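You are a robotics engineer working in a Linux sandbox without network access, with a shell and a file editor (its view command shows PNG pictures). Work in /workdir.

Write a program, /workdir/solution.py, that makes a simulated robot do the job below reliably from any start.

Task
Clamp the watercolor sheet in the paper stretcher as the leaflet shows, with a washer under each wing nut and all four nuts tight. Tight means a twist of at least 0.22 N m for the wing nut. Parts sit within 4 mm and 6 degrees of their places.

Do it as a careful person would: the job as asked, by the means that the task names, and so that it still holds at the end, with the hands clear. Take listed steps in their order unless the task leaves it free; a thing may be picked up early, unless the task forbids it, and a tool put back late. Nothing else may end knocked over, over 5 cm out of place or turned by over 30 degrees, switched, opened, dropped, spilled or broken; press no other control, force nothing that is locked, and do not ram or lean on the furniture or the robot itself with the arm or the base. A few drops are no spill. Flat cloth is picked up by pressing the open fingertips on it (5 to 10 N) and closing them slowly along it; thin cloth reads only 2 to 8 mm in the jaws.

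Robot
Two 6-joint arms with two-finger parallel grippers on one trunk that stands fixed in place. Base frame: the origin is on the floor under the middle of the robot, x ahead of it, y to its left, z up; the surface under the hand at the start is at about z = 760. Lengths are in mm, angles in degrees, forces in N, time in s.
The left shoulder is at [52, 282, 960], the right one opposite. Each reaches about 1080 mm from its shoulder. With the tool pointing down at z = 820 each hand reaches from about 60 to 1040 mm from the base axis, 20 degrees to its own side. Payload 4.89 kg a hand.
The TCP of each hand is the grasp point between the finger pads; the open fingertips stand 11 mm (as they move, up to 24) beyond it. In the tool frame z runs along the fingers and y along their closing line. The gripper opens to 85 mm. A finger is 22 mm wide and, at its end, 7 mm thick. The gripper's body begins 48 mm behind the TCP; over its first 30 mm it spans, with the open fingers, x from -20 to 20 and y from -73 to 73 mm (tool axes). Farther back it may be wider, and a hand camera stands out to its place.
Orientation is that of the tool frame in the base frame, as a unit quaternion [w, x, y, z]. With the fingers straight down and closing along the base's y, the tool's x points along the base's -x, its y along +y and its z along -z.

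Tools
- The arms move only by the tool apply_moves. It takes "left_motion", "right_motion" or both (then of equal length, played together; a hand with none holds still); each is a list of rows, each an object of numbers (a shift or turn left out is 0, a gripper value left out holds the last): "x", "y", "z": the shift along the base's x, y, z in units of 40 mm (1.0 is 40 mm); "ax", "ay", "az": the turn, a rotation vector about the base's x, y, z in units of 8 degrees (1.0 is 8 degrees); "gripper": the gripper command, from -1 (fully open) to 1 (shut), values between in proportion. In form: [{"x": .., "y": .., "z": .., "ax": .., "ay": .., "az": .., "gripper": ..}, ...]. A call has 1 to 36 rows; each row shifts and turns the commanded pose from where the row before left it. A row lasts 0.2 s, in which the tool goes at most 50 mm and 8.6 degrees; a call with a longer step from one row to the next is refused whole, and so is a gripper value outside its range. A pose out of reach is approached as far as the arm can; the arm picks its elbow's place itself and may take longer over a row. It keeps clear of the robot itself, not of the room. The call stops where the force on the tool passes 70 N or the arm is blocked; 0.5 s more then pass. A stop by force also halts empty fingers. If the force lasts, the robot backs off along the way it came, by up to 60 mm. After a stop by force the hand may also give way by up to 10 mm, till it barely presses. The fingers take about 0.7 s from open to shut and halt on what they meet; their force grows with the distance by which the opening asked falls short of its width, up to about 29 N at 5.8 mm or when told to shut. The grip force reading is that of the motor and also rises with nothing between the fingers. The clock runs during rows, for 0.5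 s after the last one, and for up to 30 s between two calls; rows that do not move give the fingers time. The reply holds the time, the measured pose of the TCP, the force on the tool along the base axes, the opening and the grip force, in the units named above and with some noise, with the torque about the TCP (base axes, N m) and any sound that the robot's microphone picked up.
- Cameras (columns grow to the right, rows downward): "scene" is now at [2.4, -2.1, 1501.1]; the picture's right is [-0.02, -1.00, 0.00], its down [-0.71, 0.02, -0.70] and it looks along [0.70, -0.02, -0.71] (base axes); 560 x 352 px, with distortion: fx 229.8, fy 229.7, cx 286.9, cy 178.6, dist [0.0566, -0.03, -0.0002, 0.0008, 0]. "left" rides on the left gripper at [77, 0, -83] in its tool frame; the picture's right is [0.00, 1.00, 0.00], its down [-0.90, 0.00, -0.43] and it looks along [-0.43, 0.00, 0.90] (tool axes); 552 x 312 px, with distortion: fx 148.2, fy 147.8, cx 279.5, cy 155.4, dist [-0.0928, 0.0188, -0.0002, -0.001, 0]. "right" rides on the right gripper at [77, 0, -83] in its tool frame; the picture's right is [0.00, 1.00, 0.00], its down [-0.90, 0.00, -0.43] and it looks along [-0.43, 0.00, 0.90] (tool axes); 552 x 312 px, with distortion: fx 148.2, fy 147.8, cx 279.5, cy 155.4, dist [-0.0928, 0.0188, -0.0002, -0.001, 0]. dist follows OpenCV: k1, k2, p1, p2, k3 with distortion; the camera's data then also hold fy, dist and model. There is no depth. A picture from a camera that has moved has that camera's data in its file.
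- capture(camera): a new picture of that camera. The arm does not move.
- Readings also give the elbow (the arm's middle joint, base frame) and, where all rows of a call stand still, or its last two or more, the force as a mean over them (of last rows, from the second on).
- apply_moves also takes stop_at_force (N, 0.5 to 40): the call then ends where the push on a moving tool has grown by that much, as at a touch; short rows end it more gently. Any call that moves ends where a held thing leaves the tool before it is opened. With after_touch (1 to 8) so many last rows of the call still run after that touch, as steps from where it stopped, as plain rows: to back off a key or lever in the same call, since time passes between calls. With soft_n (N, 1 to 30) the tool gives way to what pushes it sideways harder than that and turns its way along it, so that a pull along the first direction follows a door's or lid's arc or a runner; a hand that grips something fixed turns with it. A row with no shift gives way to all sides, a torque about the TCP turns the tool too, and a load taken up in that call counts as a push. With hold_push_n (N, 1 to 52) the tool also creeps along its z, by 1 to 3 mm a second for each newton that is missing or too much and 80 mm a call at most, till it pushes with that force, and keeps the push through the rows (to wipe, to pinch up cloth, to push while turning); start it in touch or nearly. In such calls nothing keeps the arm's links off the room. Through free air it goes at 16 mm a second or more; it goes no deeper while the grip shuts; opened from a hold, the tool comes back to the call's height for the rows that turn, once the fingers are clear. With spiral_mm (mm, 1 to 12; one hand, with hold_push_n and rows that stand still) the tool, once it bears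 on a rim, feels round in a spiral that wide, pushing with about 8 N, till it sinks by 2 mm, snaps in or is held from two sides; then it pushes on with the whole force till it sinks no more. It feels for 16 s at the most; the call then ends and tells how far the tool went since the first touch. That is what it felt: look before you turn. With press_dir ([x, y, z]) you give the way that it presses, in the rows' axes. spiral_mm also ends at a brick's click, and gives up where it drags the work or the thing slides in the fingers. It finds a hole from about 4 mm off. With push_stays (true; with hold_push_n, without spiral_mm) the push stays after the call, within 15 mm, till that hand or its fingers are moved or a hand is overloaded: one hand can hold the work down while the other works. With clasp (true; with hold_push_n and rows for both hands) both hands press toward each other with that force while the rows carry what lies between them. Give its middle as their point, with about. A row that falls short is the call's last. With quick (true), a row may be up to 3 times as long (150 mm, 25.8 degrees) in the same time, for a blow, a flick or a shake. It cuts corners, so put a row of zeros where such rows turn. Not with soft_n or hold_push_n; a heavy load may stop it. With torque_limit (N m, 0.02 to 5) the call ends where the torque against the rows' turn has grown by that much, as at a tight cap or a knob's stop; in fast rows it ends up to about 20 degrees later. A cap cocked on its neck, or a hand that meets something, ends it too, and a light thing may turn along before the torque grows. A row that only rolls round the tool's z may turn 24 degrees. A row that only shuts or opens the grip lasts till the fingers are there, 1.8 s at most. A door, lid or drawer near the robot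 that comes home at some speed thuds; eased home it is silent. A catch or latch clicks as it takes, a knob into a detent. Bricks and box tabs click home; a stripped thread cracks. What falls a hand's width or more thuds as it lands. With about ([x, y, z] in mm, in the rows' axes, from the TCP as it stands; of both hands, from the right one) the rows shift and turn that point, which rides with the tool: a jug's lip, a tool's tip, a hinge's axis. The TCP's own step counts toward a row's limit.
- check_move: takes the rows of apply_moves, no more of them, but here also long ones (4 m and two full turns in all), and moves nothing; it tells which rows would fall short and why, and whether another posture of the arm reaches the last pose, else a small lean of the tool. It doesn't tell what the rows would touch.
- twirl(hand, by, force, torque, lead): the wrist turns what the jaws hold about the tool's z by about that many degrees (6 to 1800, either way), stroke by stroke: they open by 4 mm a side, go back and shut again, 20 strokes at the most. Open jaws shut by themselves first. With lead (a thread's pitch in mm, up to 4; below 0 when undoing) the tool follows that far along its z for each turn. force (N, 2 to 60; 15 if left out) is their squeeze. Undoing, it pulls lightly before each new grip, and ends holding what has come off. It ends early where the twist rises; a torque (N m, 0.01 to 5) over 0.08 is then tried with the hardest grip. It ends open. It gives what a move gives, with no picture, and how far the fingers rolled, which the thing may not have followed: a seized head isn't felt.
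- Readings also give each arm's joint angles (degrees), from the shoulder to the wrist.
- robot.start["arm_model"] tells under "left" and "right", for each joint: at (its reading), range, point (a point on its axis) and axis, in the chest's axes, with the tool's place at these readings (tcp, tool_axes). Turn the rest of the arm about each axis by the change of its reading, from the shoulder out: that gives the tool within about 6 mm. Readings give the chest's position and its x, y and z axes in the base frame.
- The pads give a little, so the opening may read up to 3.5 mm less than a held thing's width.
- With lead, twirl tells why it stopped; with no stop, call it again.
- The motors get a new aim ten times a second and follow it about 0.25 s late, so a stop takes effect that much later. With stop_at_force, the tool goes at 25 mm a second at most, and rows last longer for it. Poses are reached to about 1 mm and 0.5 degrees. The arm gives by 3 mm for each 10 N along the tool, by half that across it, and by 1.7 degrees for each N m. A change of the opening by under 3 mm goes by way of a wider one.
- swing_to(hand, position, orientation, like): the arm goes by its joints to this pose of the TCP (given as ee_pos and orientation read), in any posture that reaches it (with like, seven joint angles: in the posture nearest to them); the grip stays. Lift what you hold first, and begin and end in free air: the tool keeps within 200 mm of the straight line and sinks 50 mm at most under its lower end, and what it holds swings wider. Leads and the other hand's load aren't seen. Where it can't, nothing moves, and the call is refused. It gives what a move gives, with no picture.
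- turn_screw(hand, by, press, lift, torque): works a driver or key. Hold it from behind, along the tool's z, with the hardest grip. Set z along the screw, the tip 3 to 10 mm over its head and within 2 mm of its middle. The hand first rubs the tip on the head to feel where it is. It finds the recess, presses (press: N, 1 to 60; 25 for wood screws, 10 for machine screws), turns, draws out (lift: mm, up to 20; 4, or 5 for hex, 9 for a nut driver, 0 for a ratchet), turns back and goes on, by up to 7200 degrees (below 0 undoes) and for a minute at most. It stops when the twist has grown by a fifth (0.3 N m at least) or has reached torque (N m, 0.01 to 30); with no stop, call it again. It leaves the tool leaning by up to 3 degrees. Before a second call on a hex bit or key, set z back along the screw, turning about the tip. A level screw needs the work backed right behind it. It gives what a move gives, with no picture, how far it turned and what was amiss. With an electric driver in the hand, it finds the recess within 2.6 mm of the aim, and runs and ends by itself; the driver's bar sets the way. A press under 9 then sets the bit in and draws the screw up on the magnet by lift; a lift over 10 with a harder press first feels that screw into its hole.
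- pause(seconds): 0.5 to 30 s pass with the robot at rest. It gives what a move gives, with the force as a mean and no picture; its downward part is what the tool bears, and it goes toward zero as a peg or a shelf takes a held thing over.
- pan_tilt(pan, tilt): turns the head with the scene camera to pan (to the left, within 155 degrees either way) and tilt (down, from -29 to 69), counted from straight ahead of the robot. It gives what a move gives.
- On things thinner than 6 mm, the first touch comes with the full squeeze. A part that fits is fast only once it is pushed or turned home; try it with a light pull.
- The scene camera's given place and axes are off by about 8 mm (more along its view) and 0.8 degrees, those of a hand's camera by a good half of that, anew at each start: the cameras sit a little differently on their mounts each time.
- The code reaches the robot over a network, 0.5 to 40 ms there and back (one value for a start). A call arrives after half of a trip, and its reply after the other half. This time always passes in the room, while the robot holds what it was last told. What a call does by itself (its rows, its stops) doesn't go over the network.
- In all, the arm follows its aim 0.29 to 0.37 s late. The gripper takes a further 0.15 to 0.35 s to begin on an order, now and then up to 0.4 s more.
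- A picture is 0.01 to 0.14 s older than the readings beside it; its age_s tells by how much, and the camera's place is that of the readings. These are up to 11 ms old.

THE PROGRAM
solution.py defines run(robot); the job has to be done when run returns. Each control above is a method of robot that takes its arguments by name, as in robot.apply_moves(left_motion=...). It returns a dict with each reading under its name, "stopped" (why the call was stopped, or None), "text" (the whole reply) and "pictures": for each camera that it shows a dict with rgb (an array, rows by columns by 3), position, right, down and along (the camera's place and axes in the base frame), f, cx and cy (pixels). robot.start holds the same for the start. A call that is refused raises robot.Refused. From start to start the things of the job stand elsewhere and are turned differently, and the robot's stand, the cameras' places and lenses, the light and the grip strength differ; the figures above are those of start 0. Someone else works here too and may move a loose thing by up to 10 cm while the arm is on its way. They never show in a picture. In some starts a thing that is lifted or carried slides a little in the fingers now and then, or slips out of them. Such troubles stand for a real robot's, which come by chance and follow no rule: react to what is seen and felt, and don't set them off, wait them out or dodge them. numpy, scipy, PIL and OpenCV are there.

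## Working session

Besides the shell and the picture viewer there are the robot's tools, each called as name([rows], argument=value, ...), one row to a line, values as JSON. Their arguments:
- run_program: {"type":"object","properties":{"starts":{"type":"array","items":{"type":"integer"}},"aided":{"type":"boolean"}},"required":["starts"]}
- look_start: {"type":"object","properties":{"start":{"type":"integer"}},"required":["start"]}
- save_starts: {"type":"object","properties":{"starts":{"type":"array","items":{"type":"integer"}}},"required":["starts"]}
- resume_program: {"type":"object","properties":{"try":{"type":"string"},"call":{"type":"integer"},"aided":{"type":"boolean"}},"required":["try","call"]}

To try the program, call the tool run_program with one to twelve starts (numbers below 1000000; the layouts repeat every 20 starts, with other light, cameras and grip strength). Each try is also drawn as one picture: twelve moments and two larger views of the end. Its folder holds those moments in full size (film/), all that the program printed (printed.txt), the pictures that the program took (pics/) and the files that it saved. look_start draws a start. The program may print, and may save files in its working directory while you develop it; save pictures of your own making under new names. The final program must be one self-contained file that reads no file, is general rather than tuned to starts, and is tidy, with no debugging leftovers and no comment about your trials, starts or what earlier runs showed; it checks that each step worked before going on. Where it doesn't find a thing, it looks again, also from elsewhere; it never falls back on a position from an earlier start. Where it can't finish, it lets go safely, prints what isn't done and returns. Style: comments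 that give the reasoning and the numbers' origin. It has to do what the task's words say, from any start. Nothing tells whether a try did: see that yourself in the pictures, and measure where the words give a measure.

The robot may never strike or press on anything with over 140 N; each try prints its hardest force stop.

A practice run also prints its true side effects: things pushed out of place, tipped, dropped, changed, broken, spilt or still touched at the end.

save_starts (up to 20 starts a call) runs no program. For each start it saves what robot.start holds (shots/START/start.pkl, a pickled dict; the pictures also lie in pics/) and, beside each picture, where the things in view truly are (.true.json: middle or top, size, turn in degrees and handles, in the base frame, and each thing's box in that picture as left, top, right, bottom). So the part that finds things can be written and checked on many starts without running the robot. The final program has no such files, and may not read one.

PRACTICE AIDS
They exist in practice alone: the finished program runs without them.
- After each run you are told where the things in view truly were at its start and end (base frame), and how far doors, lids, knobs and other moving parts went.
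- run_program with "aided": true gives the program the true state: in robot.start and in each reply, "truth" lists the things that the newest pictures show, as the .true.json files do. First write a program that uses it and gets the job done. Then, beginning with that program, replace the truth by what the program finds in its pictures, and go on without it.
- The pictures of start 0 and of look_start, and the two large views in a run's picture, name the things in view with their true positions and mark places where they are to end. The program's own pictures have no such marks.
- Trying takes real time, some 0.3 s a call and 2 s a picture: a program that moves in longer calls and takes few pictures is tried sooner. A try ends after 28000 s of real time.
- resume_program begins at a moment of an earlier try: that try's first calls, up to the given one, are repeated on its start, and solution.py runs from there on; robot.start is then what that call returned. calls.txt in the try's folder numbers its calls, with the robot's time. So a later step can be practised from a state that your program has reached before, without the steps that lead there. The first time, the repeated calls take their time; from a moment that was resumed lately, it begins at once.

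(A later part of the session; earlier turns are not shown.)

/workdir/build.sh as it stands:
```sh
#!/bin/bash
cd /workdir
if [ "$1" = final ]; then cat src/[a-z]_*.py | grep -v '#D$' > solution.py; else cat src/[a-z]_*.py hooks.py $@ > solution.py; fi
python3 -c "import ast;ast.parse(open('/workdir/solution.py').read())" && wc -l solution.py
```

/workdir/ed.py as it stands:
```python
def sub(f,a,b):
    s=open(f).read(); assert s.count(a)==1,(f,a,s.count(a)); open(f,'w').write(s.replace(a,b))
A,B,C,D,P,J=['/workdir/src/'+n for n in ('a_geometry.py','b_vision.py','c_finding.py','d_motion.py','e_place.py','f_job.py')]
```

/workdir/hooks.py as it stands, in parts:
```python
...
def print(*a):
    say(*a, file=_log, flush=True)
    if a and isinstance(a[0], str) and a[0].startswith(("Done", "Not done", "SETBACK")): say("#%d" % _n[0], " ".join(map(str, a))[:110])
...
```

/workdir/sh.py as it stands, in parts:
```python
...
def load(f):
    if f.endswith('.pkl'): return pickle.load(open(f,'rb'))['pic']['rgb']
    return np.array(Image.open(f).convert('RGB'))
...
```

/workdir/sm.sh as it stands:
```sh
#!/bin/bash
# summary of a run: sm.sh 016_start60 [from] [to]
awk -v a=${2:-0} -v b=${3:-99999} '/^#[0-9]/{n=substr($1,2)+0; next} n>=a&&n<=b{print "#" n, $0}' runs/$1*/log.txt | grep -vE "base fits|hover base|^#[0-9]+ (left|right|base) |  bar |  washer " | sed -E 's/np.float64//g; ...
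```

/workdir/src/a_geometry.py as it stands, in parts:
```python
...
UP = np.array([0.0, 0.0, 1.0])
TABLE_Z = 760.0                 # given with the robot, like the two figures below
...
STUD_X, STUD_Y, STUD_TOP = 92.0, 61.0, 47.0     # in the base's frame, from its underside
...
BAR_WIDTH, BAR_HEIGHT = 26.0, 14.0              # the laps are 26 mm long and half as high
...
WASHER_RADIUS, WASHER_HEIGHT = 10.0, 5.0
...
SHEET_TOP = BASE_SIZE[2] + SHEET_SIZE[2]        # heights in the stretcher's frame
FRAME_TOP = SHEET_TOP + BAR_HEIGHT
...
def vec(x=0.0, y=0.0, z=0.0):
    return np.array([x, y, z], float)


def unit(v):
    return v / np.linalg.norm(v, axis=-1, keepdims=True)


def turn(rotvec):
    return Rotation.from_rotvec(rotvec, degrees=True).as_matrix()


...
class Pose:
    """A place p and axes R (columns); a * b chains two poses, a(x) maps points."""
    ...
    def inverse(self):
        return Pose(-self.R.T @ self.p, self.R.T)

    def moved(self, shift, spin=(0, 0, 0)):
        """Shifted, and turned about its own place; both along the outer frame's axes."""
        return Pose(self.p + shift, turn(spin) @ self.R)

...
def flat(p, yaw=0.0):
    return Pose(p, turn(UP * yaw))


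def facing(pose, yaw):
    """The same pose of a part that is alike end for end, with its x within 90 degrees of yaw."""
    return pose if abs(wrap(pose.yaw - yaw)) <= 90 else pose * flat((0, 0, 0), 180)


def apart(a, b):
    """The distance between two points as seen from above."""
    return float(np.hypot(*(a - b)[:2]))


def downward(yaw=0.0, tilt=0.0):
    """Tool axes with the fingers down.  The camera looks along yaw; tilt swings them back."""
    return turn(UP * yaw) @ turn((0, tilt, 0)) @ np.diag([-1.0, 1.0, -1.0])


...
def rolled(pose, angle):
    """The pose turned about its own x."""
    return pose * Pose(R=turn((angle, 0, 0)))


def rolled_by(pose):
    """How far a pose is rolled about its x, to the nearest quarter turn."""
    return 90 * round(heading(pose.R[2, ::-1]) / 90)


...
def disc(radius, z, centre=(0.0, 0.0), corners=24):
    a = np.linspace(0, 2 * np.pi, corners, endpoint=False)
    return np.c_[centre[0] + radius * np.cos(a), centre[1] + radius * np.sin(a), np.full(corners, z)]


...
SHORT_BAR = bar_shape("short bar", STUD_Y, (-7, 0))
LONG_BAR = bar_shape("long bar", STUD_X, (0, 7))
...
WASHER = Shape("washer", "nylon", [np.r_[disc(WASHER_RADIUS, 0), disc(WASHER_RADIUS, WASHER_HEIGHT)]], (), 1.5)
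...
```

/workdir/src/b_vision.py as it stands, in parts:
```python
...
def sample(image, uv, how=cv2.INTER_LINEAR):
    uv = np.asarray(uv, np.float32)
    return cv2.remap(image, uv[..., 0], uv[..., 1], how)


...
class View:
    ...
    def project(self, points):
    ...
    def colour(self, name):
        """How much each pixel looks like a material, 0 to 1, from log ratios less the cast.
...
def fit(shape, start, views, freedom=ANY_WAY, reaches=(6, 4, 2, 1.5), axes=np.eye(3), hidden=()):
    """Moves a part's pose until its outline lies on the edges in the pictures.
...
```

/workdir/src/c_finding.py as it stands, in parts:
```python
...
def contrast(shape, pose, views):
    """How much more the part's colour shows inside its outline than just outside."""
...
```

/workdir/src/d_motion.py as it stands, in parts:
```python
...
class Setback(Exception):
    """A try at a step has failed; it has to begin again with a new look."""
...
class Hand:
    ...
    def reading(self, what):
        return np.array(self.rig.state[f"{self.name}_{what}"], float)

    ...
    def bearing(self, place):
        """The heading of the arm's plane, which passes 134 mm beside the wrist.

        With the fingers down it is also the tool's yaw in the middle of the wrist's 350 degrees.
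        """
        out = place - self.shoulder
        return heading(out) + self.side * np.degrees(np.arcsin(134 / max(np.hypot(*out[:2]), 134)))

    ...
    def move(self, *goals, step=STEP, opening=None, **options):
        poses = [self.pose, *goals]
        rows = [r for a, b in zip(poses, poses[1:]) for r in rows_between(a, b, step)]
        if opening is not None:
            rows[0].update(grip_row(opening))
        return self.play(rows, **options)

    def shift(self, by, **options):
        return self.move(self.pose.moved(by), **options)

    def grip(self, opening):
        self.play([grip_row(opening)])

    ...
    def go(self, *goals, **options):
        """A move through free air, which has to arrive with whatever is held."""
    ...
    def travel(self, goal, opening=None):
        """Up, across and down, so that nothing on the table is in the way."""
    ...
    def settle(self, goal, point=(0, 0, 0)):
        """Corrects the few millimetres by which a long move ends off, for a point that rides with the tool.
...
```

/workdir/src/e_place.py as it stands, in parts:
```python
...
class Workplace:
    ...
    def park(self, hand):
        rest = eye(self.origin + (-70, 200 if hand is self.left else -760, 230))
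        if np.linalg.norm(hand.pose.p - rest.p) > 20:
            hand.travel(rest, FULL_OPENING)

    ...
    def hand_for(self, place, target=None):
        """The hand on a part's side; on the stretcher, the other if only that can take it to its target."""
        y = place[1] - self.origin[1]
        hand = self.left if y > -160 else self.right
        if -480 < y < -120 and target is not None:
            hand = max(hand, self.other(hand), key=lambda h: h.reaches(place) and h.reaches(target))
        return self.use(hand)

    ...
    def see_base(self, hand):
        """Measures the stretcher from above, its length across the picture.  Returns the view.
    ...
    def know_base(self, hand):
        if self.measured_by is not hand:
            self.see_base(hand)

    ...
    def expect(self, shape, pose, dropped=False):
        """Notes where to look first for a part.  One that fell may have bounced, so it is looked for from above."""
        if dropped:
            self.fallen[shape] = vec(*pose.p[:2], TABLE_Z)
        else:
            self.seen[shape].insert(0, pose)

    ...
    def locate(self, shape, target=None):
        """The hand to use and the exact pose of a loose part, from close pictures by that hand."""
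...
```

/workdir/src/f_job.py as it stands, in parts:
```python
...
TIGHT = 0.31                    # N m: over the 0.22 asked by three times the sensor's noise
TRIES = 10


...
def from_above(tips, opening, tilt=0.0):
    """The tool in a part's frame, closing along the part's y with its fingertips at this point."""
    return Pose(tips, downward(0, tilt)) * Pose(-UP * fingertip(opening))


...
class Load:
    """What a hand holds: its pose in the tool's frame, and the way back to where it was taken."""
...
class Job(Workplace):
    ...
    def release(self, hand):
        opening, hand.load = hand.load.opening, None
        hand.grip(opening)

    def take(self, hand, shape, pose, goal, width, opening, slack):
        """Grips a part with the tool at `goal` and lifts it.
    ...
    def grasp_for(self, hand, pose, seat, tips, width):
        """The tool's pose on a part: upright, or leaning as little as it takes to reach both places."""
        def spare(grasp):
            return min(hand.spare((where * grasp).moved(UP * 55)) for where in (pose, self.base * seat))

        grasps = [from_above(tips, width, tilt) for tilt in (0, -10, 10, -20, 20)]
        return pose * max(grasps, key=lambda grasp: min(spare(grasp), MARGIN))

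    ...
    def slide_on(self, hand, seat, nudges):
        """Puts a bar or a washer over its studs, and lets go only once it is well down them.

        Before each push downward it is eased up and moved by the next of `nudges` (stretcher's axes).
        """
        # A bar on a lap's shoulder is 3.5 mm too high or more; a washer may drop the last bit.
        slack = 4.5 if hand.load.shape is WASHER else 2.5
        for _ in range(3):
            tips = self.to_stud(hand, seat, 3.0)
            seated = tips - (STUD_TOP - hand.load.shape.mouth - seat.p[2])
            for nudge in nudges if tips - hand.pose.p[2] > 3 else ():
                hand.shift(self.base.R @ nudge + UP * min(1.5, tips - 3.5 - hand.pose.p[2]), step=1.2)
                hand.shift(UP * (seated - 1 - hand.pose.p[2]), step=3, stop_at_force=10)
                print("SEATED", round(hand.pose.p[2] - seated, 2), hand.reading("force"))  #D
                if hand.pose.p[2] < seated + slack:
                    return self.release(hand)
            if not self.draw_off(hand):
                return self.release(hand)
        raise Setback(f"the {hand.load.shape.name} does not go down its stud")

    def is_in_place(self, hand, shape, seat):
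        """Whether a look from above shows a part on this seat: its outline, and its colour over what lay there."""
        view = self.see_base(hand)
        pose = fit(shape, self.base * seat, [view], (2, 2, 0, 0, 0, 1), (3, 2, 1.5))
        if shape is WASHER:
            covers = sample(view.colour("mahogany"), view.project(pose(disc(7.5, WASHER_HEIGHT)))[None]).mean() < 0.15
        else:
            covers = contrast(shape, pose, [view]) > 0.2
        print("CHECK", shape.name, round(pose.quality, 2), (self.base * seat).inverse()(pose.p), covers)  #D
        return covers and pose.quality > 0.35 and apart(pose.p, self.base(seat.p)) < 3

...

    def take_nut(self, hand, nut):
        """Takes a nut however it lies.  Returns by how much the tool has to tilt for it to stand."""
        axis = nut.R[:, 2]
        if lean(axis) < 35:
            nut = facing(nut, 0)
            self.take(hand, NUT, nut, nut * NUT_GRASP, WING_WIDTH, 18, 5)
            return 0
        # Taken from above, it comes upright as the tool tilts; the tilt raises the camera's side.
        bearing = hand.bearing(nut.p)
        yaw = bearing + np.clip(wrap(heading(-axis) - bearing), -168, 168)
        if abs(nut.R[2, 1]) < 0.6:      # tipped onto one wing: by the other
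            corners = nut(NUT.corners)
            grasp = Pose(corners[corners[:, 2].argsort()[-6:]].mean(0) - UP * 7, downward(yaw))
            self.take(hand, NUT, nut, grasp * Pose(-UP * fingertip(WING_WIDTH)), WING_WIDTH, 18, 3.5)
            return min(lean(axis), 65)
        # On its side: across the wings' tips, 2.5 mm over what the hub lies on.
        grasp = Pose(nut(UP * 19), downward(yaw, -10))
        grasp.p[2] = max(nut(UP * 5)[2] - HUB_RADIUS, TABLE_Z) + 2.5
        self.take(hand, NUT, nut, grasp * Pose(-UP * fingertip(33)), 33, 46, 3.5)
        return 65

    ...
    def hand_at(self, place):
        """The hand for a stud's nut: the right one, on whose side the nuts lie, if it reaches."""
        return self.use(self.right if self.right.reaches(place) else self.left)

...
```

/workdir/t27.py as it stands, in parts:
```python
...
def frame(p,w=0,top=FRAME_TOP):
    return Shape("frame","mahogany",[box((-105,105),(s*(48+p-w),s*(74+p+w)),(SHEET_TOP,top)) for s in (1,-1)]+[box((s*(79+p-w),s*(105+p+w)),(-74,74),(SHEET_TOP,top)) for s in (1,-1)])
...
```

```bash
cd /workdir && cat src/c_finding.py; ./sm.sh 021_start158 0 400 170 | tail -70
```

```text
# ------------------------------------------------------------------------------------------
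# Finding the parts
# ------------------------------------------------------------------------------------------
def around(p, reach):
    """A square area (x from, x to, y from, y to) about a point."""
    return p[0] - reach, p[0] + reach, p[1] - reach, p[1] + reach


def evidence(views, colour, area, z, step):
    """Plans of where a colour is, as the mean of the views that see each spot, and of what is seen."""
    seen = sum(v.plan(v.clear.astype(np.float32), area, z, step) for v in views)
    like = sum(v.plan(v.colour(colour) * v.clear, area, z, step) for v in views)
    return like / np.maximum(seen, 1.0), np.minimum(seen, 1.0)


def patches(views, colour, area, z, length, width, count, border=np.inf):
    """The places where a rectangle (or a border along its inside) has the colour and its surroundings do not."""
    step = float(np.clip(width / 8, 1.0, 4.0))
    like, seen = evidence(views, colour, area, z, step)
    rim = np.clip(width / 2, 6.0, 20.0)
    half = int((np.hypot(length, width) / 2 + rim) / step)
    x, y = np.mgrid[-half:half + 1, -half:half + 1] * step

    def mean_over(region, if_unseen):
        """Hidden spots count for little, and against the part."""
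        kernel = np.float32(region / region.sum())
        total, share = (cv2.filter2D(p, -1, kernel, borderType=cv2.BORDER_CONSTANT) for p in (like, seen))
        return (total + 0.2 * (1 - share) * if_unseen) / (share + 0.2 * (1 - share))

    yaws = np.arange(0.0, 180.0, 4.0 if length > 1.2 * width else 180.0)
    scores = []
    for c, s in zip(np.cos(np.radians(yaws)), np.sin(np.radians(yaws))):
        outside = np.maximum(np.abs(x * c + y * s) - length / 2, np.abs(y * c - x * s) - width / 2)
        inside = (outside < 0) & (outside > -border)
        scores.append(mean_over(inside, 0.0) - mean_over(~inside & (outside < rim), 0.7))
    scores, found = np.array(scores), []
    x, y = np.indices(like.shape) * step
    places = np.stack([x + area[0], y + area[2], np.full_like(x, z)], -1)
    while len(found) < count and scores.max() > 0.15:
        k, r, c = np.unravel_index(scores.argmax(), scores.shape)
        pose = flat(places[r, c], yaws[k])
        pose.contrast = float(scores[k, r, c])
        found.append(pose)
        # Nothing else lies there, but one that lies across it may end close by.
        local = np.abs(pose.inverse()(places))
        overlap = (local[..., 0] < length * 0.75 + 4) & (local[..., 1] < width * 0.8 + 4)
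        scores[(np.abs(wrap(yaws - yaws[k], 180)) < 45)[:, None, None] & overlap] = 0
    return found


def best_of(poses, least):
    """The best fit, or None where even that has less than this quality."""
    return max((p for p in poses if p.quality >= least), key=lambda p: p.quality, default=None)


def distinct(poses):
    """The poses without those that repeat an earlier one, as a nut's wing does its hub."""
    kept = []
    for pose in poses:
        if all(apart(pose.p, other.p) > 20 for other in kept):
            kept.append(pose)
    return kept


def find_sheet(views, area, z):
    """The leaflet is white too, but only the sheet has the four holes."""
    starts = patches(views, SHEET.colour, area, z, *SHEET_SIZE[:2], 3)
    poses = [fit(SHEET, p, views, (50, 50, 20, 5, 5, 30), (8, 6, 4, 2, 1.5)) for p in starts]
    return best_of([p for p in poses if p.holes > 0.4 and contrast(SHEET, p, views) > 0.15], 0.5)


def find_washers(views, area, levels):
    """The washers that lie on any of these levels, best first."""
    poses = [fit(WASHER, p.moved(-UP * WASHER_HEIGHT), views, (10, 10, 0, 0, 0, 0), (3, 2, 1.5))
             for z in levels for p in patches(views, WASHER.colour, area, z + WASHER_HEIGHT, 17.0, 17.0, 6)]
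    return distinct(sorted((p for p in poses if p.quality > 0.5 and contrast(WASHER, p, views) > 0.3),
                           key=lambda p: -p.quality))


def merit(bar):
    """How well a bar fits.  Upside down, a short one looks like the end of a long one, so upright comes first."""
    return bar.quality + 0.3 * bar.holes + 0.08 * (rolled_by(bar) == 0)


def fit_bar(shape, start, views, step):
    """A bar may lean on an edge or have rolled over, which looks much alike, so its roll is tried in steps.

    Its holes tell it from other brown things.  On its side it shows none and has to fit better.
    """
    def plausible(pose):
        roll = rolled_by(pose)
        plain = pose.quality > 0.55 if roll % 180 else pose.quality > 0.25 and pose.holes > 0.15
        return plain and lean(rolled(pose, -roll).R[:, 2]) < (25 if roll else 42) and 0 < pose.p[2] - TABLE_Z < 65

    poses = (fit(shape, rolled(start, roll), views, reaches=(6, 4, 3, 2, 1.5)) for roll in range(0, 360, step))
    return max(filter(plausible, poses), key=merit, default=None)


def find_bars(views, area):
    """All bars in the area as (score, shape, pose), best first."""
    found = []
    for shape in BARS:
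        for start in patches(views, shape.colour, area, TABLE_Z + 22, np.ptp(shape.corners[:, 0]), BAR_WIDTH, 10):
            pose = fit_bar(shape, start.moved(-UP * 5), views, 90) if start.contrast > 0.25 else None
            if pose is not None:
                found.append((merit(pose) + (pose.holes + start.contrast) / 3, shape, pose))
    bars = []
    for score, shape, pose in sorted(found, key=lambda f: -f[0]):
        # A short bar also fits on part of a long one, and the other way round, but less well.
        offsets = [flat(other.p, other.yaw).inverse()(pose.p) for *_, other in bars]
        if not any(abs(d[0]) < 80 and abs(d[1]) < 14 for d in offsets):
            bars.append((score, shape, pose))
    return bars


def measure_bar(shape, start, views):
    """A bar's exact pose from close pictures, or None where there is none or the other kind fits better."""
    pose = fit_bar(shape, start, views, 15)
    if pose is None or pose.quality < 0.4:
        return None
    level = flat(pose.p, pose.yaw)
    for end in (1, -1):
        rival = fit_bar(BARS[shape is SHORT_BAR], level * Pose((end * (STUD_X - STUD_Y), 0, 0)), views, 90)
        if rival is not None and merit(rival) > merit(pose):
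            return None
    level = fit(shape, rolled(level, rolled_by(pose)), views, (5, 5, 5, 0, 0, 5))
    return level if level.quality > pose.quality - 0.04 else pose


def brass_spots(views, area):
    """Where nuts may be, best first: yellow print is thinner and paler than a nut's hub."""
    return [p for p in patches(views, "brass", area, TABLE_Z + 11, 13.0, 13.0, 16) if p.contrast > 0.2]


def contrast(shape, pose, views):
    """How much more the part's colour shows inside its outline than just outside."""
    values = []
    for view in views:
        inner = view.paint(shape.solids, pose)
        ring = cv2.dilate(inner, np.ones((7, 7), np.uint8)) - inner
        inner, ring = (inner & view.clear) > 0, (ring & view.clear) > 0
        if inner.any() and ring.any():
            values.append(view.colour(shape.colour)[inner].mean() - view.colour(shape.colour)[ring].mean())
    return float(np.mean(values)) if values else 0.0


def fit_nut(starts, views, count, freedom):
    """Fits the `count` starts that cover most brass.  A nut has so short an outline that its colour counts too."""
    poses = [fit(NUT, start, views, freedom, (4, 3, 3, 2, 2, 1.5))
             for start in sorted(starts, key=lambda p: -contrast(NUT, p, views))[:count]]
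    for pose in poses:
        pose.quality = (pose.quality + contrast(NUT, pose, views)) / 2
    return best_of(poses, -1.0)


def find_nut(views, near):
    """The full pose of the nut nearest to a point, whether it stands, is tipped onto a wing or lies."""
    area, peaks = around(near, 25.0), []
    for z in TABLE_Z + np.arange(6.0, 60.0, 3.0):      # the views that see it agree only at its true height
        likes, seen = np.swapaxes([evidence([v], "brass", area, z, 1.0) for v in views], 0, 1)
        like = cv2.GaussianBlur((likes + 1 - seen).min(0) * (seen.sum(0) > 1.5), (0, 0), 4.0)
        r, c = np.unravel_index(like.argmax(), like.shape)
        peaks.append((like[r, c], vec(area[0] + r, area[2] + c, z)))
    strength, middle = max(peaks, key=lambda peak: peak[0])
    if strength < 0.25:
        return None
    standing = [flat(middle, yaw) * Pose(-UP * 7) for yaw in range(0, 180, 12)]
    tipped = [flat(middle, yaw) * Pose(R=turn((0, 48, 0))) * Pose(-UP * 7) for yaw in range(0, 360, 20)]
    lying = [flat(middle, yaw) * Pose(R=turn((90, 0, 0))) * flat(-UP * 7, roll)
             for yaw in range(0, 360, 20) for roll in (-16, 16)]
    freedom = (10, 10, 10, 20, 20, 20)
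    pose = best_of([fit_nut(starts, views, count, freedom) for starts, count in ((standing, 3), (tipped, 2), (lying, 4))], -1.0)
    # The outline has near fits a little apart, so the best one is tried again from turned starts.
    turned = [pose * Pose(UP * 7, turn(spin)) * Pose(-UP * 7) for spin in np.r_[np.eye(3), -np.eye(3)] * 18]
    return best_of([pose, fit_nut(turned, views, 4, freedom)], 0.4)
#15 == the sheet
#21 locate sheet [760.77 293.83 782.26] -> (([765.64, 300.63, 784.23]), 89.1, 0.1)
#23 holes 323.5 [24.21 24.24 24.45 24.] 0.57
#25 take sheet [-0.3 -0.21 0.76] 0.83
#36 sheet 0.79 0.87 [5.67 0.83 89.52] [0.14 16.6 0.11]
#40 sheet 0.8 0.89 [4. 0.19 81.49] [0.29 16.29 0.09]
#44 sheet 0.79 0.71 [4.22 0.31 48.94] [0.14 15.43 0.08]
#44 far holes [92.9 0.47 24.45] 0.10
#46 sheet 0.8 0.66 [0.26 -0.13 37.22] [0.05 8.94 0.15]
#47 near holes [-90.62 -0.37 51.51] [0.21 -0.04 0.] -0.11
#53 holes 1.0 [20.32 20.03 19.62 20.73] 0.8
#53 == a short bar
#61 locate short bar [754.75 -458.4 770.89] -> (([755.25, -458.46, 770.94]), 7.2, 13.8)
#64 take short bar [-0.51 -0.02 0.4] 0.81
#71 held 0.68 [-0.2 -0.38 0.06] [-0. -0.28 -0.27]
#74 DEPTH short bar 5.21 off [-0.24 -0.38]
#76 SEATED 0.19 [0. 0.3 1.9]
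#80 CHECK short bar 0.41 [2. 1.85 0.] True
#80 == a short bar
#88 locate short bar [658.3 -239.05 779.99] -> (([658.78, -239.13, 779.72]), -21.7, 29.0)
#88 SETBACK forced flip
#90 take short bar [1.55 0.61 -1.03] 0.75
#100 SETBACK the fingers do not get down beside the short bar
#104 CHECK short bar 0.07 [-0.5 -1.23 0.] False
#112 locate short bar [658.78 -239.13 779.72] -> (([658.71, -239.27, 779.91]), -21.7, 29.9)
#114 take short bar [0.13 -0.06 0.14] 0.74
#125 held 0.69 [-0.07 -0.57 0.17] [-0. -2.25 -0.26]
#132 DEPTH short bar 6.35 off [0.11 0.43]
#134 SEATED 1.25 [-0.9 -1.7 4.4]
#138 CHECK short bar 0.77 [0.87 0.06 0.] True
#138 == a long bar
#146 locate long bar [816.56 -285.76 782.64] -> (([816.3 , -286.3 , 783.41]), -90.2, 0.0)
#148 take long bar [0.07 -0.14 -0.22] 0.92
#156 held 0.81 [0.17 1.64 0.66] [-0. -0.13 0.44]
#159 DEPTH long bar 6.96 off [0.38 -0.06]
#161 SEATED 3.74 [1.8 -0.1 4.7]
#163 SEATED -0.56 [0.6 -4. 4.2]
#167 CHECK long bar 0.67 [0.34 1.11 0.] True
#167 == a long bar
#175 locate long bar [763.38 -285.91 778.25] -> (([758.62, -285.3 , 783.35]), 89.8, 6.0)
#177 take long bar [-0.85 -0.46 -1.05] 0.72
#187 SETBACK forced roll long bar -57 [706. -83. 865.] -35
#189 SETBACK the right hand cannot reach [728. -53. 900.]
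#196 CHECK long bar 0.08 [3.2 3.64 0.] False
#204 locate long bar [758.37 -286.05 784.07] -> None
#212 locate long bar [704.83 130.45 778.69] -> None
#225 locate long bar [705.94 -86.77 794.94] -> (([706.83, -87.34, 802.33]), -53.7, 0.0)
#227 take long bar [0.4 -0.3 -0.59] 0.56
#236 held 0.77 [0.59 1.62 0.16] [0. -0.06 0.26]
#241 DEPTH long bar 6.58 off [0.13 0.26]
#243 SEATED 4.62 [-2.3 -1.4 7.]
#245 SEATED 4.12 [-3.3 0.8 -0.8]
#247 SEATED 3.92 [-7.1 0.6 7.7]
#249 SEATED 3.62 [-7.4 -3.2 14.9]
#258 held 0.84 [-0.56 0.09 0.16] [-0.01 2.4 -0.01]
#264 DEPTH long bar 6.55 off [-0.16 0.11]
#266 SEATED 5.15 [-3.6 0.3 8.9]
#268 SEATED 3.65 [-7. -2.8 15.3]
#270 SEATED 1.25 [-7.3 2.1 15.3]
#274 CHECK long bar 0.67 [3.29 -2.09 0.] True
#274 SETBACK the long bar is not in its place
#276 CHECK long bar 0.66 [4.63 -2.52 0.] True
#286 locate long bar [791.99 -8.64 785.42] -> (([790.58, -7.03, 793.5]), 78.5, 51.9)
#287 SETBACK the right hand cannot reach [828. 20. 835.]
#289 CHECK long bar 0.66 [1.85 -2.29 0.] True
#289 Done: the sheet is clamped and all four wing nuts are tight.
```

```bash
cd /workdir && rm -rf src_old6 && cp -r src src_old6 && cat > e1.py <<'EOF'
from ed import *
sub(J, '''        # A bar on a lap's shoulder is 3.5 mm too high or more; a washer may drop the last bit.
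        slack = 4.5 if hand.load.shape is WASHER else 2.5
''', '''        # A washer may drop the last bit, and a long bar may ride 7 mm high on the short ones for now.
        slack = {SHORT_BAR: 2.5, WASHER: 4.5, LONG_BAR: 9.0}[hand.load.shape]
''')
old = open(J).read()
a, b = old.index("    def is_in_place("), old.index("    def take_nut(")
new = '''    def push(self, hand, way):
        """Pushes the bar that the fingers meet on this way (stretcher's axes) against its studs, and comes back."""
        here, self.measured_by = hand.pose, None
        hand.shift(self.base.R @ way, step=1.2, stop_at_force=3)
        print("  push", (hand.pose.p - here.p) @ self.base.R, hand.reading("force"))  #D
        hand.move(here)

    def touch(self, hand, spot):
        """Lowers the shut fingertips to a spot in the stretcher's frame.  Returns how far short of it they stop."""
        goal = from_above(self.base(spot), 0)
        hand.travel(goal.moved(UP * 35), 0)
        hand.settle(goal.moved(UP * 28))
        hand.move(goal.moved(-UP * 2), step=2, stop_at_force=3)
        return hand.pose.p[2] - goal.p[2]

    def close_lap(self, corner):
        """Feels whether a long bar is down at a corner (signs of x and y).  Returns how much too high it stays.

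        One that rides on the short bar drops once both are pushed outward, and a little away from the corner.
        """
        top, inside = corner * vec(STUD_X - 32, STUD_Y, FRAME_TOP), corner * vec(STUD_X - 34, STUD_Y - 34, SHEET_TOP + 6)
        hand = self.hand_at(self.base(top))
        for pushes in range(4):
            if pushes:
                self.touch(hand, inside)
                self.push(hand, corner * (17, -6, 0))
                self.push(hand, corner * (-6, 17, 0))
            height = self.touch(hand, top)
            print("LAP", corner, round(height, 2))  #D
            if height < RIDING:
                return 0.0
        return height

    def pose_on(self, hand, shape, seat):
        """The pose of the part on this seat, or None.  Its outline shows, and its colour over what lay there."""
        view = self.see_base(hand)
        pose = fit(shape, self.base * seat, [view], (2, 2, 0, 0, 0, 1), (3, 2, 1.5))
        if shape is WASHER:
            covers = sample(view.colour("mahogany"), view.project(pose(disc(7.5, WASHER_HEIGHT)))[None]).mean() < 0.15
        else:
            covers = contrast(shape, pose, [view]) > 0.2
        print("CHECK", shape.name, round(pose.quality, 2), (self.base * seat).inverse()(pose.p), covers)  #D
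        # The camera looks aslant at a long bar, so one that rides high seems to lie farther off.
        if not covers or pose.quality < 0.35 or apart(pose.p, self.base(seat.p)) > (6 if shape is LONG_BAR else 3):
            return None
        heights = [self.close_lap(vec(end, np.sign(seat.p[1]), 1)) for end in (1, -1)] if shape is LONG_BAR else [0.0]
        return (self.base * seat).moved(UP * np.mean(heights))

    def turn_over(self, hand, shape, pose):
        """Passes a bar that has rolled over to the other hand, which takes it by its upper face.

        The hands grip it 55 mm apart and each makes half of the turn.
        """
        other, pose = self.other(hand), facing(pose, 0)
        if rolled_by(pose) == -90 * hand.side:      # its upper face has to look toward the other hand
            pose = pose * flat((0, 0, 0), 180)
        roll = abs(rolled_by(pose)) * hand.side
        width = BAR_HEIGHT if roll % 180 else BAR_WIDTH
        self.take(hand, shape, pose, rolled(pose, -roll) * from_above(vec(35, 0, -3), width), width, width + 13, 6.5)
        giving = rolled(MEETING, roll / 2) * hand.load.held.inverse()
        hand.travel(Pose(giving.p, downward(MEETING.yaw)))
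        hand.go(giving)
        grasp, clear = from_above(vec(-20, 0, -3), BAR_WIDTH), Pose(-UP * 150)
        taking = hand.pose * hand.load.held * grasp
        other.travel(Pose((taking * clear).p, downward(MEETING.yaw)), 39)
        other.go(taking * clear, taking * Pose(-UP * 45))
        other.settle(taking * Pose(-UP * 25))
        other.move(taking, step=4, stop_at_force=5)
        other.grip(0)
        if abs(other.opening - BAR_WIDTH) < 4:
            lying = facing(self.base * Pose(UP * (SHEET_TOP + BAR_HEIGHT / 2)), other.bearing(self.base.p))
            other.load = Load(shape, grasp.inverse(), lying * grasp, BAR_WIDTH, 39)
            self.release(hand)
        empty = other if hand.load else hand
        empty.grip(39)
        for each in (empty, self.other(empty)):
            each.shift(-80 * each.pose.R[:, 2])
        self.park(empty)

    def put_washer(self, hand, pose, seat, attempt):
        """The tips reach just past its underside; a new try takes it another way round."""
        pose, aim = flat(pose.p, (0, 60, -60)[attempt % 3]), flat(seat.p, -self.base.yaw)
        self.take(hand, WASHER, pose, self.grasp_for(hand, pose, aim, -UP * 1.0, 20), 20, 32, 4.5)
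        self.slide_on(hand, aim, [vec(), vec(1, 1), vec(-2, -2)])

    def put_bar(self, hand, shape, pose, seat, attempt):
        """The camera stays on the near side of the hand or beside it, off the leaflet."""
        if rolled_by(pose):
            self.turn_over(hand, shape, pose)
            raise Setback(f"the {shape.name} has rolled over")      # so it is laid down, the right way up
        aim = self.base.inverse() * facing(self.base * seat, np.clip(pose.yaw, -20, 20))
        tips = vec((0, -18, 8)[attempt % 3], 0, -3.0)       # its near end has to stay in the picture
        self.take(hand, shape, pose, self.grasp_for(hand, pose, aim, tips, BAR_WIDTH), BAR_WIDTH, 39, 6.5)
        # The laps only pass each other with every bar outward in the play of its holes.
        out, along = unit(seat.p * (1, 1, 0)), seat.R[:, 0]
        self.slide_on(hand, aim, [2 * out, out + 1.5 * along, out - 3 * along, 3 * along - out])
        self.push(hand, 9 * out)

    def put_on(self, shape, seat, attempt):
        """A bar or a washer.  One that got onto its studs in a failed try stays there if it is down."""
        def down(pose):
            return pose is not None and pose.p[2] < self.base(seat.p)[2] + 1

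        pose = self.pose_on(self.hand_for(self.base(seat.p)), shape, seat) if attempt else None
        if not down(pose):
            if pose is None:
                hand, pose = self.locate(shape, self.base(seat.p) if shape is WASHER else None)
            else:
                hand, pose = self.hand_for(pose.p), facing(pose, 0)
                self.expect(shape, pose)
            self.know_base(hand)
            if shape is WASHER:
                self.put_washer(hand, pose, seat, attempt)
            else:
                self.put_bar(hand, shape, pose, seat, attempt)
            pose = self.pose_on(hand, shape, seat)
            if pose is None:
                self.expect(shape, self.base * seat, dropped=True)
            if not down(pose):
                raise Setback(f"the {shape.name} is not in its place")
        self.fitted.append((shape, seat))

'''
open(J, "w").write(old[:a] + new + old[b:])
sub(J, '''TRIES = 10
''', '''RIDING = 3.5                    # half of the 7 mm by which a lap that has not closed stands too high
TRIES = 10
# Where a bar goes from hand to hand: both arms reach it with level tools, and their wrists clear the table.
# With the bar along x they would pass through their singular pose.
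MEETING = flat((580, -60, TABLE_Z + 240), 30)
''')
EOF
python3 e1.py && cat > jam.py <<'EOF'


# ---- development only: the short bars are pushed inward on purpose; stops after the bars
_push, _steps = Job.push, Job.steps
def _badpush(self, hand, way):
    if len(self.fitted) < 3: way = -way
    _push(self, hand, way)
Job.push = _badpush
Job.steps = lambda self: itertools.islice(_steps(self), 5)
EOF
./build.sh jam.py && grep -n "from_above" src/f_job.py | head -3
```

```text
1775 solution.py
25:def from_above(tips, opening, tilt=0.0):
30:NUT_GRASP = from_above(UP * NUT_TIPS, WING_WIDTH)
248:        grasps = [from_above(tips, width, tilt) for tilt in (0, -10, 10, -20, 20)]
```

```bash
cd /workdir && python3 - <<'EOF'
from ed import *
sub(J, "corner * (17, -6, 0)", "corner * (21, -7, 0)")
sub(J, "corner * (-6, 17, 0)", "corner * (-7, 21, 0)")
EOF
./build.sh jam.py
```

```text
1775 solution.py
```

run_program(starts=[160,167,170,171,178,175])

```text
start 160: the program ran to its end; ended at 416 s after 258 calls; force stops 0; side effects: none; picture: runs/022_start160/film.png
truly, at the start (base frame, mm): paper stretcher middle [709.0, 85.0, 784.0], turned -100.0 degrees; watercolor sheet middle [770.0, 394.0, 785.0], turned -92.0 degrees; short lap bar middle [638.0, -145.0, 783.0], turned -90.0 degrees; long lap bar middle [758.0, -185.0, 783.0], turned -90.0 degrees; short lap bar middle [695.0, -145.0, 783.0], turned -90.0 degrees; long lap bar middle [815.0, -185.0, 783.0], turned -90.0 degrees; nylon washer middle [652.0, 487.0, 777.0], turned -92.0 degrees; nylon washer middle [650.0, 427.0, 777.0], turned -92.0 degrees; nylon washer middle [648.0, 367.0, 777.0], turned -92.0 degrees; nylon washer middle [646.0, 307.0, 777.0], turned -92.0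 degrees; wing nut middle [782.0, -396.0, 770.0], turned -62.0 degrees; wing nut middle [587.0, -340.0, 770.0], turned 68.0 degrees; wing nut middle [679.0, -411.0, 770.0], turned 56.0 degrees; wing nut middle [779.0, -335.0, 778.0], turned -70.0 degrees; stretcher bar board middle [728.0, -200.0, 768.0], turned -90.0 degrees; paper rest board middle [734.0, 395.0, 772.0], turned -92.0 degrees
truly, at the end (base frame, mm): paper stretcher middle [708.0, 85.0, 784.0], turned -100.0 degrees; watercolor sheet middle [709.0, 85.0, 781.0], turned -100.0 degrees; short lap bar middle [725.0, 176.0, 788.0], turned -10.0 degrees; long lap bar middle [769.0, 74.0, 788.0], turned -100.0 degrees; short lap bar middle [691.0, -6.0, 788.0], turned 170.0 degrees; long lap bar middle [647.0, 95.0, 788.0], turned -100.0 degrees; nylon washer middle [652.0, 487.0, 777.0], turned -92.0 degrees; nylon washer middle [650.0, 427.0, 777.0], turned -92.0 degrees; nylon washer middle [648.0, 367.0, 777.0], turned -92.0 degrees; nylon washer middle [646.0, 307.0, 777.0], turned -92.0 degrees; wing nut middle [782.0, -396.0, 770.0], turned -62.0 degrees; wing nut middle [587.0, -340.0, 770.0], turned 68.0 degrees; wing nut middle [679.0, -411.0, 770.0], turned 56.0 degrees; wing nut middle [779.0, -335.0, 778.0], turned -70.0 degrees; stretcher bar board middle [728.0, -200.0, 768.0], turned -90.0 degrees; paper rest board middle [734.0, 395.0, 772.0], turned -92.0 degrees
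truly, parts that move: watercolour set lid turns from 0 (shut) to 184 (open) degrees: -0 at the start, -0 to -0 on the way, -0 at the end
#256 Done: the sheet is clamped and all four wing nuts are tight.

start 167: the program ran to its end; ended at 367 s after 225 calls; force stops 0; side effects: none; picture: runs/022_start167/film.png
truly, at the start (base frame, mm): paper stretcher middle [605.0, -100.0, 784.0], turned -90.0 degrees; watercolor sheet middle [623.0, 195.0, 785.0], turned -91.0 degrees; short lap bar middle [487.0, -274.0, 778.0], turned -88.0 degrees; long lap bar middle [608.0, -385.0, 783.0], turned -90.0 degrees; short lap bar middle [545.0, -345.0, 783.0], turned -90.0 degrees; long lap bar middle [665.0, -385.0, 783.0], turned -90.0 degrees; nylon washer middle [503.0, 287.0, 777.0], turned -91.0 degrees; nylon washer middle [502.0, 227.0, 777.0], turned -91.0 degrees; nylon washer middle [501.0, 167.0, 777.0], turned -91.0 degrees; nylon washer middle [500.0, 107.0, 777.0], turned -91.0 degrees; wing nut middle [533.0, -447.0, 778.0], turned 14.0 degrees; wing nut middle [488.0, -649.0, 770.0], turned 26.0 degrees; wing nut middle [598.0, -535.0, 778.0], turned 171.0 degrees; wing nut middle [461.0, -575.0, 770.0], turned -23.0 degrees; paper rest board middle [586.0, 195.0, 772.0], turned -91.0 degrees; stretcher bar board middle [578.0, -400.0, 768.0], turned -90.0 degrees
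truly, at the end (base frame, mm): paper stretcher middle [603.0, -104.0, 784.0], turned -90.0 degrees; watercolor sheet middle [603.0, -102.0, 781.0], turned -90.0 degrees; short lap bar middle [604.0, -195.0, 788.0], turned 0.0 degrees; long lap bar middle [665.0, -103.0, 788.0], turned -90.0 degrees; short lap bar middle [604.0, -11.0, 788.0], turned -180.0 degrees; long lap bar middle [541.0, -103.0, 788.0], turned -90.0 degrees; nylon washer middle [503.0, 287.0, 777.0], turned -91.0 degrees; nylon washer middle [502.0, 227.0, 777.0], turned -91.0 degrees; nylon washer middle [501.0, 167.0, 777.0], turned -91.0 degrees; nylon washer middle [500.0, 107.0, 777.0], turned -91.0 degrees; wing nut middle [533.0, -447.0, 778.0], turned 14.0 degrees; wing nut middle [488.0, -649.0, 770.0], turned 26.0 degrees; wing nut middle [598.0, -535.0, 778.0], turned 171.0 degrees; wing nut middle [461.0, -575.0, 770.0], turned -23.0 degrees; stretcher bar board middle [578.0, -400.0, 768.0], turned -90.0 degrees; empty half pan middle [795.0, -585.0, 767.0], turned -108.0 degrees
truly, parts that move: watercolour set lid turns from 0 (shut) to 184 (open) degrees: -0 at the start, -0 to -0 on the way, -0 at the end
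#223 Done: the sheet is clamped and all four wing nuts are tight.

start 170: the program ran to its end; ended at 423 s after 253 calls; force stops 0; side effects: none; picture: runs/022_start170/film.png
truly, at the start (base frame, mm): paper stretcher middle [612.0, 62.0, 784.0], turned -179.0 degrees; watercolor sheet middle [674.0, 395.0, 785.0], turned -90.0 degrees; short lap bar middle [532.0, -140.0, 783.0], turned -87.0 degrees; long lap bar middle [647.0, -205.0, 781.0], turned 87.0 degrees; short lap bar middle [589.0, -137.0, 783.0], turned -87.0 degrees; long lap bar middle [711.0, -172.0, 783.0], turned -87.0 degrees; nylon washer middle [554.0, 486.0, 777.0], turned -90.0 degrees; nylon washer middle [553.0, 426.0, 777.0], turned -90.0 degrees; nylon washer middle [553.0, 366.0, 777.0], turned -90.0 degrees; nylon washer middle [553.0, 306.0, 777.0], turned -90.0 degrees; wing nut middle [549.0, -386.0, 770.0], turned 35.0 degrees; wing nut middle [524.0, -311.0, 778.0], turned -133.0 degrees; wing nut middle [708.0, -324.0, 778.0], turned -69.0 degrees; wing nut middle [601.0, -397.0, 770.0], turned -38.0 degrees; paper rest board middle [638.0, 395.0, 772.0], turned -90.0 degrees; stretcher bar board middle [625.0, -191.0, 768.0], turned -87.0 degrees
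truly, at the end (base frame, mm): paper stretcher middle [613.0, 62.0, 784.0], turned -178.0 degrees; watercolor sheet middle [613.0, 63.0, 781.0], turned -178.0 degrees; short lap bar middle [706.0, 65.0, 788.0], turned -88.0 degrees; long lap bar middle [614.0, 1.0, 788.0], turned 2.0 degrees; short lap bar middle [520.0, 61.0, 788.0], turned -88.0 degrees; long lap bar middle [612.0, 124.0, 788.0], turned 2.0 degrees; nylon washer middle [554.0, 486.0, 777.0], turned -90.0 degrees; nylon washer middle [553.0, 426.0, 777.0], turned -90.0 degrees; nylon washer middle [553.0, 366.0, 777.0], turned -90.0 degrees; nylon washer middle [553.0, 306.0, 777.0], turned -90.0 degrees; wing nut middle [549.0, -386.0, 770.0], turned 35.0 degrees; wing nut middle [524.0, -311.0, 778.0], turned -133.0 degrees; wing nut middle [708.0, -324.0, 778.0], turned -69.0 degrees; wing nut middle [601.0, -397.0, 770.0], turned -38.0 degrees; stretcher bar board middle [625.0, -191.0, 768.0], turned -87.0 degrees; paper rest board middle [638.0, 395.0, 772.0], turned -90.0 degrees
truly, parts that move: watercolour set lid turns from 0 (shut) to 184 (open) degrees: -0 at the start, -0 to -0 on the way, -0 at the end
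#96 SETBACK the right hand was stopped: stopped in row 1 (right hand): the held thing left the tool; the commanded
#251 Done: the sheet is clamped and all four wing nuts are tight.

start 171: the program ran to its end; ended at 405 s after 241 calls; force stops 0; side effects: none; picture: runs/022_start171/film.png
truly, at the start (base frame, mm): paper stretcher middle [634.0, -26.0, 784.0], turned -90.0 degrees; watercolor sheet middle [664.0, 250.0, 785.0], turned -90.0 degrees; short lap bar middle [538.0, -295.0, 783.0], turned -90.0 degrees; long lap bar middle [658.0, -335.0, 783.0], turned -90.0 degrees; short lap bar middle [595.0, -295.0, 783.0], turned -90.0 degrees; long lap bar middle [735.0, -417.0, 780.0], turned -102.0 degrees; nylon washer middle [543.0, 340.0, 777.0], turned -90.0 degrees; nylon washer middle [543.0, 280.0, 777.0], turned -90.0 degrees; nylon washer middle [543.0, 220.0, 777.0], turned -90.0 degrees; nylon washer middle [543.0, 160.0, 777.0], turned -90.0 degrees; wing nut middle [726.0, -248.0, 778.0], turned -5.0 degrees; wing nut middle [600.0, -533.0, 770.0], turned 166.0 degrees; wing nut middle [621.0, -481.0, 778.0], turned 29.0 degrees; wing nut middle [662.0, -197.0, 770.0], turned -168.0 degrees; stretcher bar board middle [628.0, -350.0, 768.0], turned -90.0 degrees; paper rest board middle [628.0, 250.0, 772.0], turned -90.0 degrees
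truly, at the end (base frame, mm): paper stretcher middle [634.0, -28.0, 784.0], turned -89.0 degrees; watercolor sheet middle [634.0, -29.0, 781.0], turned -89.0 degrees; short lap bar middle [632.0, 65.0, 788.0], turned -179.0 degrees; long lap bar middle [572.0, -30.0, 788.0], turned -89.0 degrees; short lap bar middle [635.0, -121.0, 788.0], turned -179.0 degrees; long lap bar middle [695.0, -27.0, 788.0], turned -89.0 degrees; nylon washer middle [543.0, 340.0, 777.0], turned -90.0 degrees; nylon washer middle [543.0, 280.0, 777.0], turned -90.0 degrees; nylon washer middle [543.0, 220.0, 777.0], turned -90.0 degrees; nylon washer middle [543.0, 160.0, 777.0], turned -90.0 degrees; wing nut middle [726.0, -248.0, 778.0], turned -5.0 degrees; wing nut middle [600.0, -533.0, 770.0], turned 166.0 degrees; wing nut middle [621.0, -481.0, 778.0], turned 29.0 degrees; wing nut middle [662.0, -197.0, 770.0], turned -168.0 degrees; stretcher bar board middle [628.0, -350.0, 768.0], turned -90.0 degrees; paper rest board middle [628.0, 250.0, 772.0], turned -90.0 degrees
truly, parts that move: watercolour set lid turns from 0 (shut) to 184 (open) degrees: -0 at the start, -0 to -0 on the way, -0 at the end
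#239 Done: the sheet is clamped and all four wing nuts are tight.

start 178: the program ran to its end; ended at 333 s after 202 calls; force stops 0; side effects: none; picture: runs/022_start178/film.png
truly, at the start (base frame, mm): paper stretcher middle [726.0, -8.0, 784.0], turned -101.0 degrees; watercolor sheet middle [765.0, 301.0, 785.0], turned -91.0 degrees; short lap bar middle [754.0, -458.0, 771.0], turned 7.0 degrees; long lap bar middle [758.0, -285.0, 783.0], turned -90.0 degrees; short lap bar middle [657.0, -238.0, 779.0], turned 158.0 degrees; long lap bar middle [815.0, -285.0, 783.0], turned -90.0 degrees; nylon washer middle [646.0, 393.0, 777.0], turned -91.0 degrees; nylon washer middle [645.0, 333.0, 777.0], turned -91.0 degrees; nylon washer middle [644.0, 273.0, 777.0], turned -91.0 degrees; nylon washer middle [643.0, 213.0, 777.0], turned -91.0 degrees; wing nut middle [639.0, -524.0, 770.0], turned -64.0 degrees; wing nut middle [583.0, -354.0, 770.0], turned 68.0 degrees; wing nut middle [646.0, -333.0, 778.0], turned 105.0 degrees; wing nut middle [647.0, -436.0, 778.0], turned -114.0 degrees; paper rest board middle [729.0, 301.0, 772.0], turned -91.0 degrees; stretcher bar board middle [728.0, -300.0, 768.0], turned -90.0 degrees
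truly, at the end (base frame, mm): paper stretcher middle [726.0, -8.0, 784.0], turned -101.0 degrees; watercolor sheet middle [727.0, -7.0, 781.0], turned -101.0 degrees; short lap bar middle [743.0, 83.0, 788.0], turned -11.0 degrees; long lap bar middle [787.0, -19.0, 788.0], turned -101.0 degrees; short lap bar middle [708.0, -98.0, 788.0], turned 170.0 degrees; long lap bar middle [665.0, 3.0, 788.0], turned -101.0 degrees; nylon washer middle [646.0, 393.0, 777.0], turned -91.0 degrees; nylon washer middle [645.0, 333.0, 777.0], turned -91.0 degrees; nylon washer middle [644.0, 273.0, 777.0], turned -91.0 degrees; nylon washer middle [643.0, 213.0, 777.0], turned -91.0 degrees; wing nut middle [639.0, -524.0, 770.0], turned -64.0 degrees; wing nut middle [583.0, -354.0, 770.0], turned 68.0 degrees; wing nut middle [646.0, -333.0, 778.0], turned 105.0 degrees; wing nut middle [647.0, -436.0, 778.0], turned -114.0 degrees; stretcher bar board middle [728.0, -300.0, 768.0], turned -90.0 degrees; paper rest board middle [729.0, 301.0, 772.0], turned -91.0 degrees
truly, parts that move: watercolour set lid turns from 0 (shut) to 184 (open) degrees: -0 at the start, -0 to -0 on the way, -0 at the end
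#200 Done: the sheet is clamped and all four wing nuts are tight.

start 175: the program ran to its end; ended at 400 s after 232 calls; force stops 0; side effects: none; picture: runs/022_start175/film.png
truly, at the start (base frame, mm): paper stretcher middle [560.0, 41.0, 784.0], turned 176.0 degrees; watercolor sheet middle [614.0, 300.0, 785.0], turned -90.0 degrees; short lap bar middle [488.0, -245.0, 783.0], turned -90.0 degrees; long lap bar middle [608.0, -285.0, 783.0], turned -90.0 degrees; short lap bar middle [545.0, -245.0, 783.0], turned -90.0 degrees; long lap bar middle [676.0, -267.0, 783.0], turned 79.0 degrees; nylon washer middle [493.0, 390.0, 777.0], turned -90.0 degrees; nylon washer middle [493.0, 330.0, 777.0], turned -90.0 degrees; nylon washer middle [493.0, 270.0, 777.0], turned -90.0 degrees; nylon washer middle [493.0, 210.0, 777.0], turned -90.0 degrees; wing nut middle [623.0, -422.0, 778.0], turned 162.0 degrees; wing nut middle [450.0, -252.0, 770.0], turned 101.0 degrees; wing nut middle [483.0, -484.0, 770.0], turned 15.0 degrees; wing nut middle [475.0, -531.0, 770.0], turned 3.0 degrees; paper rest board middle [578.0, 300.0, 772.0], turned -90.0 degrees; stretcher bar board middle [578.0, -300.0, 768.0], turned -90.0 degrees
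truly, at the end (base frame, mm): paper stretcher middle [561.0, 40.0, 784.0], turned 176.0 degrees; watercolor sheet middle [560.0, 40.0, 781.0], turned 176.0 degrees; short lap bar middle [653.0, 34.0, 788.0], turned -94.0 degrees; long lap bar middle [564.0, 102.0, 788.0], turned -4.0 degrees; short lap bar middle [468.0, 46.0, 788.0], turned -94.0 degrees; long lap bar middle [557.0, -22.0, 788.0], turned -4.0 degrees; nylon washer middle [493.0, 390.0, 777.0], turned -90.0 degrees; nylon washer middle [493.0, 330.0, 777.0], turned -90.0 degrees; nylon washer middle [493.0, 270.0, 777.0], turned -90.0 degrees; nylon washer middle [493.0, 210.0, 777.0], turned -90.0 degrees; wing nut middle [623.0, -422.0, 778.0], turned 162.0 degrees; wing nut middle [450.0, -252.0, 770.0], turned 101.0 degrees; wing nut middle [483.0, -484.0, 770.0], turned 15.0 degrees; wing nut middle [475.0, -531.0, 770.0], turned 3.0 degrees; stretcher bar board middle [578.0, -300.0, 768.0], turned -90.0 degrees; paper rest board middle [578.0, 300.0, 772.0], turned -90.0 degrees
truly, parts that move: watercolour set lid turns from 0 (shut) to 184 (open) degrees: -0 at the start, -0 to -0 on the way, -0 at the end
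#230 Done: the sheet is clamped and all four wing nuts are tight.
```

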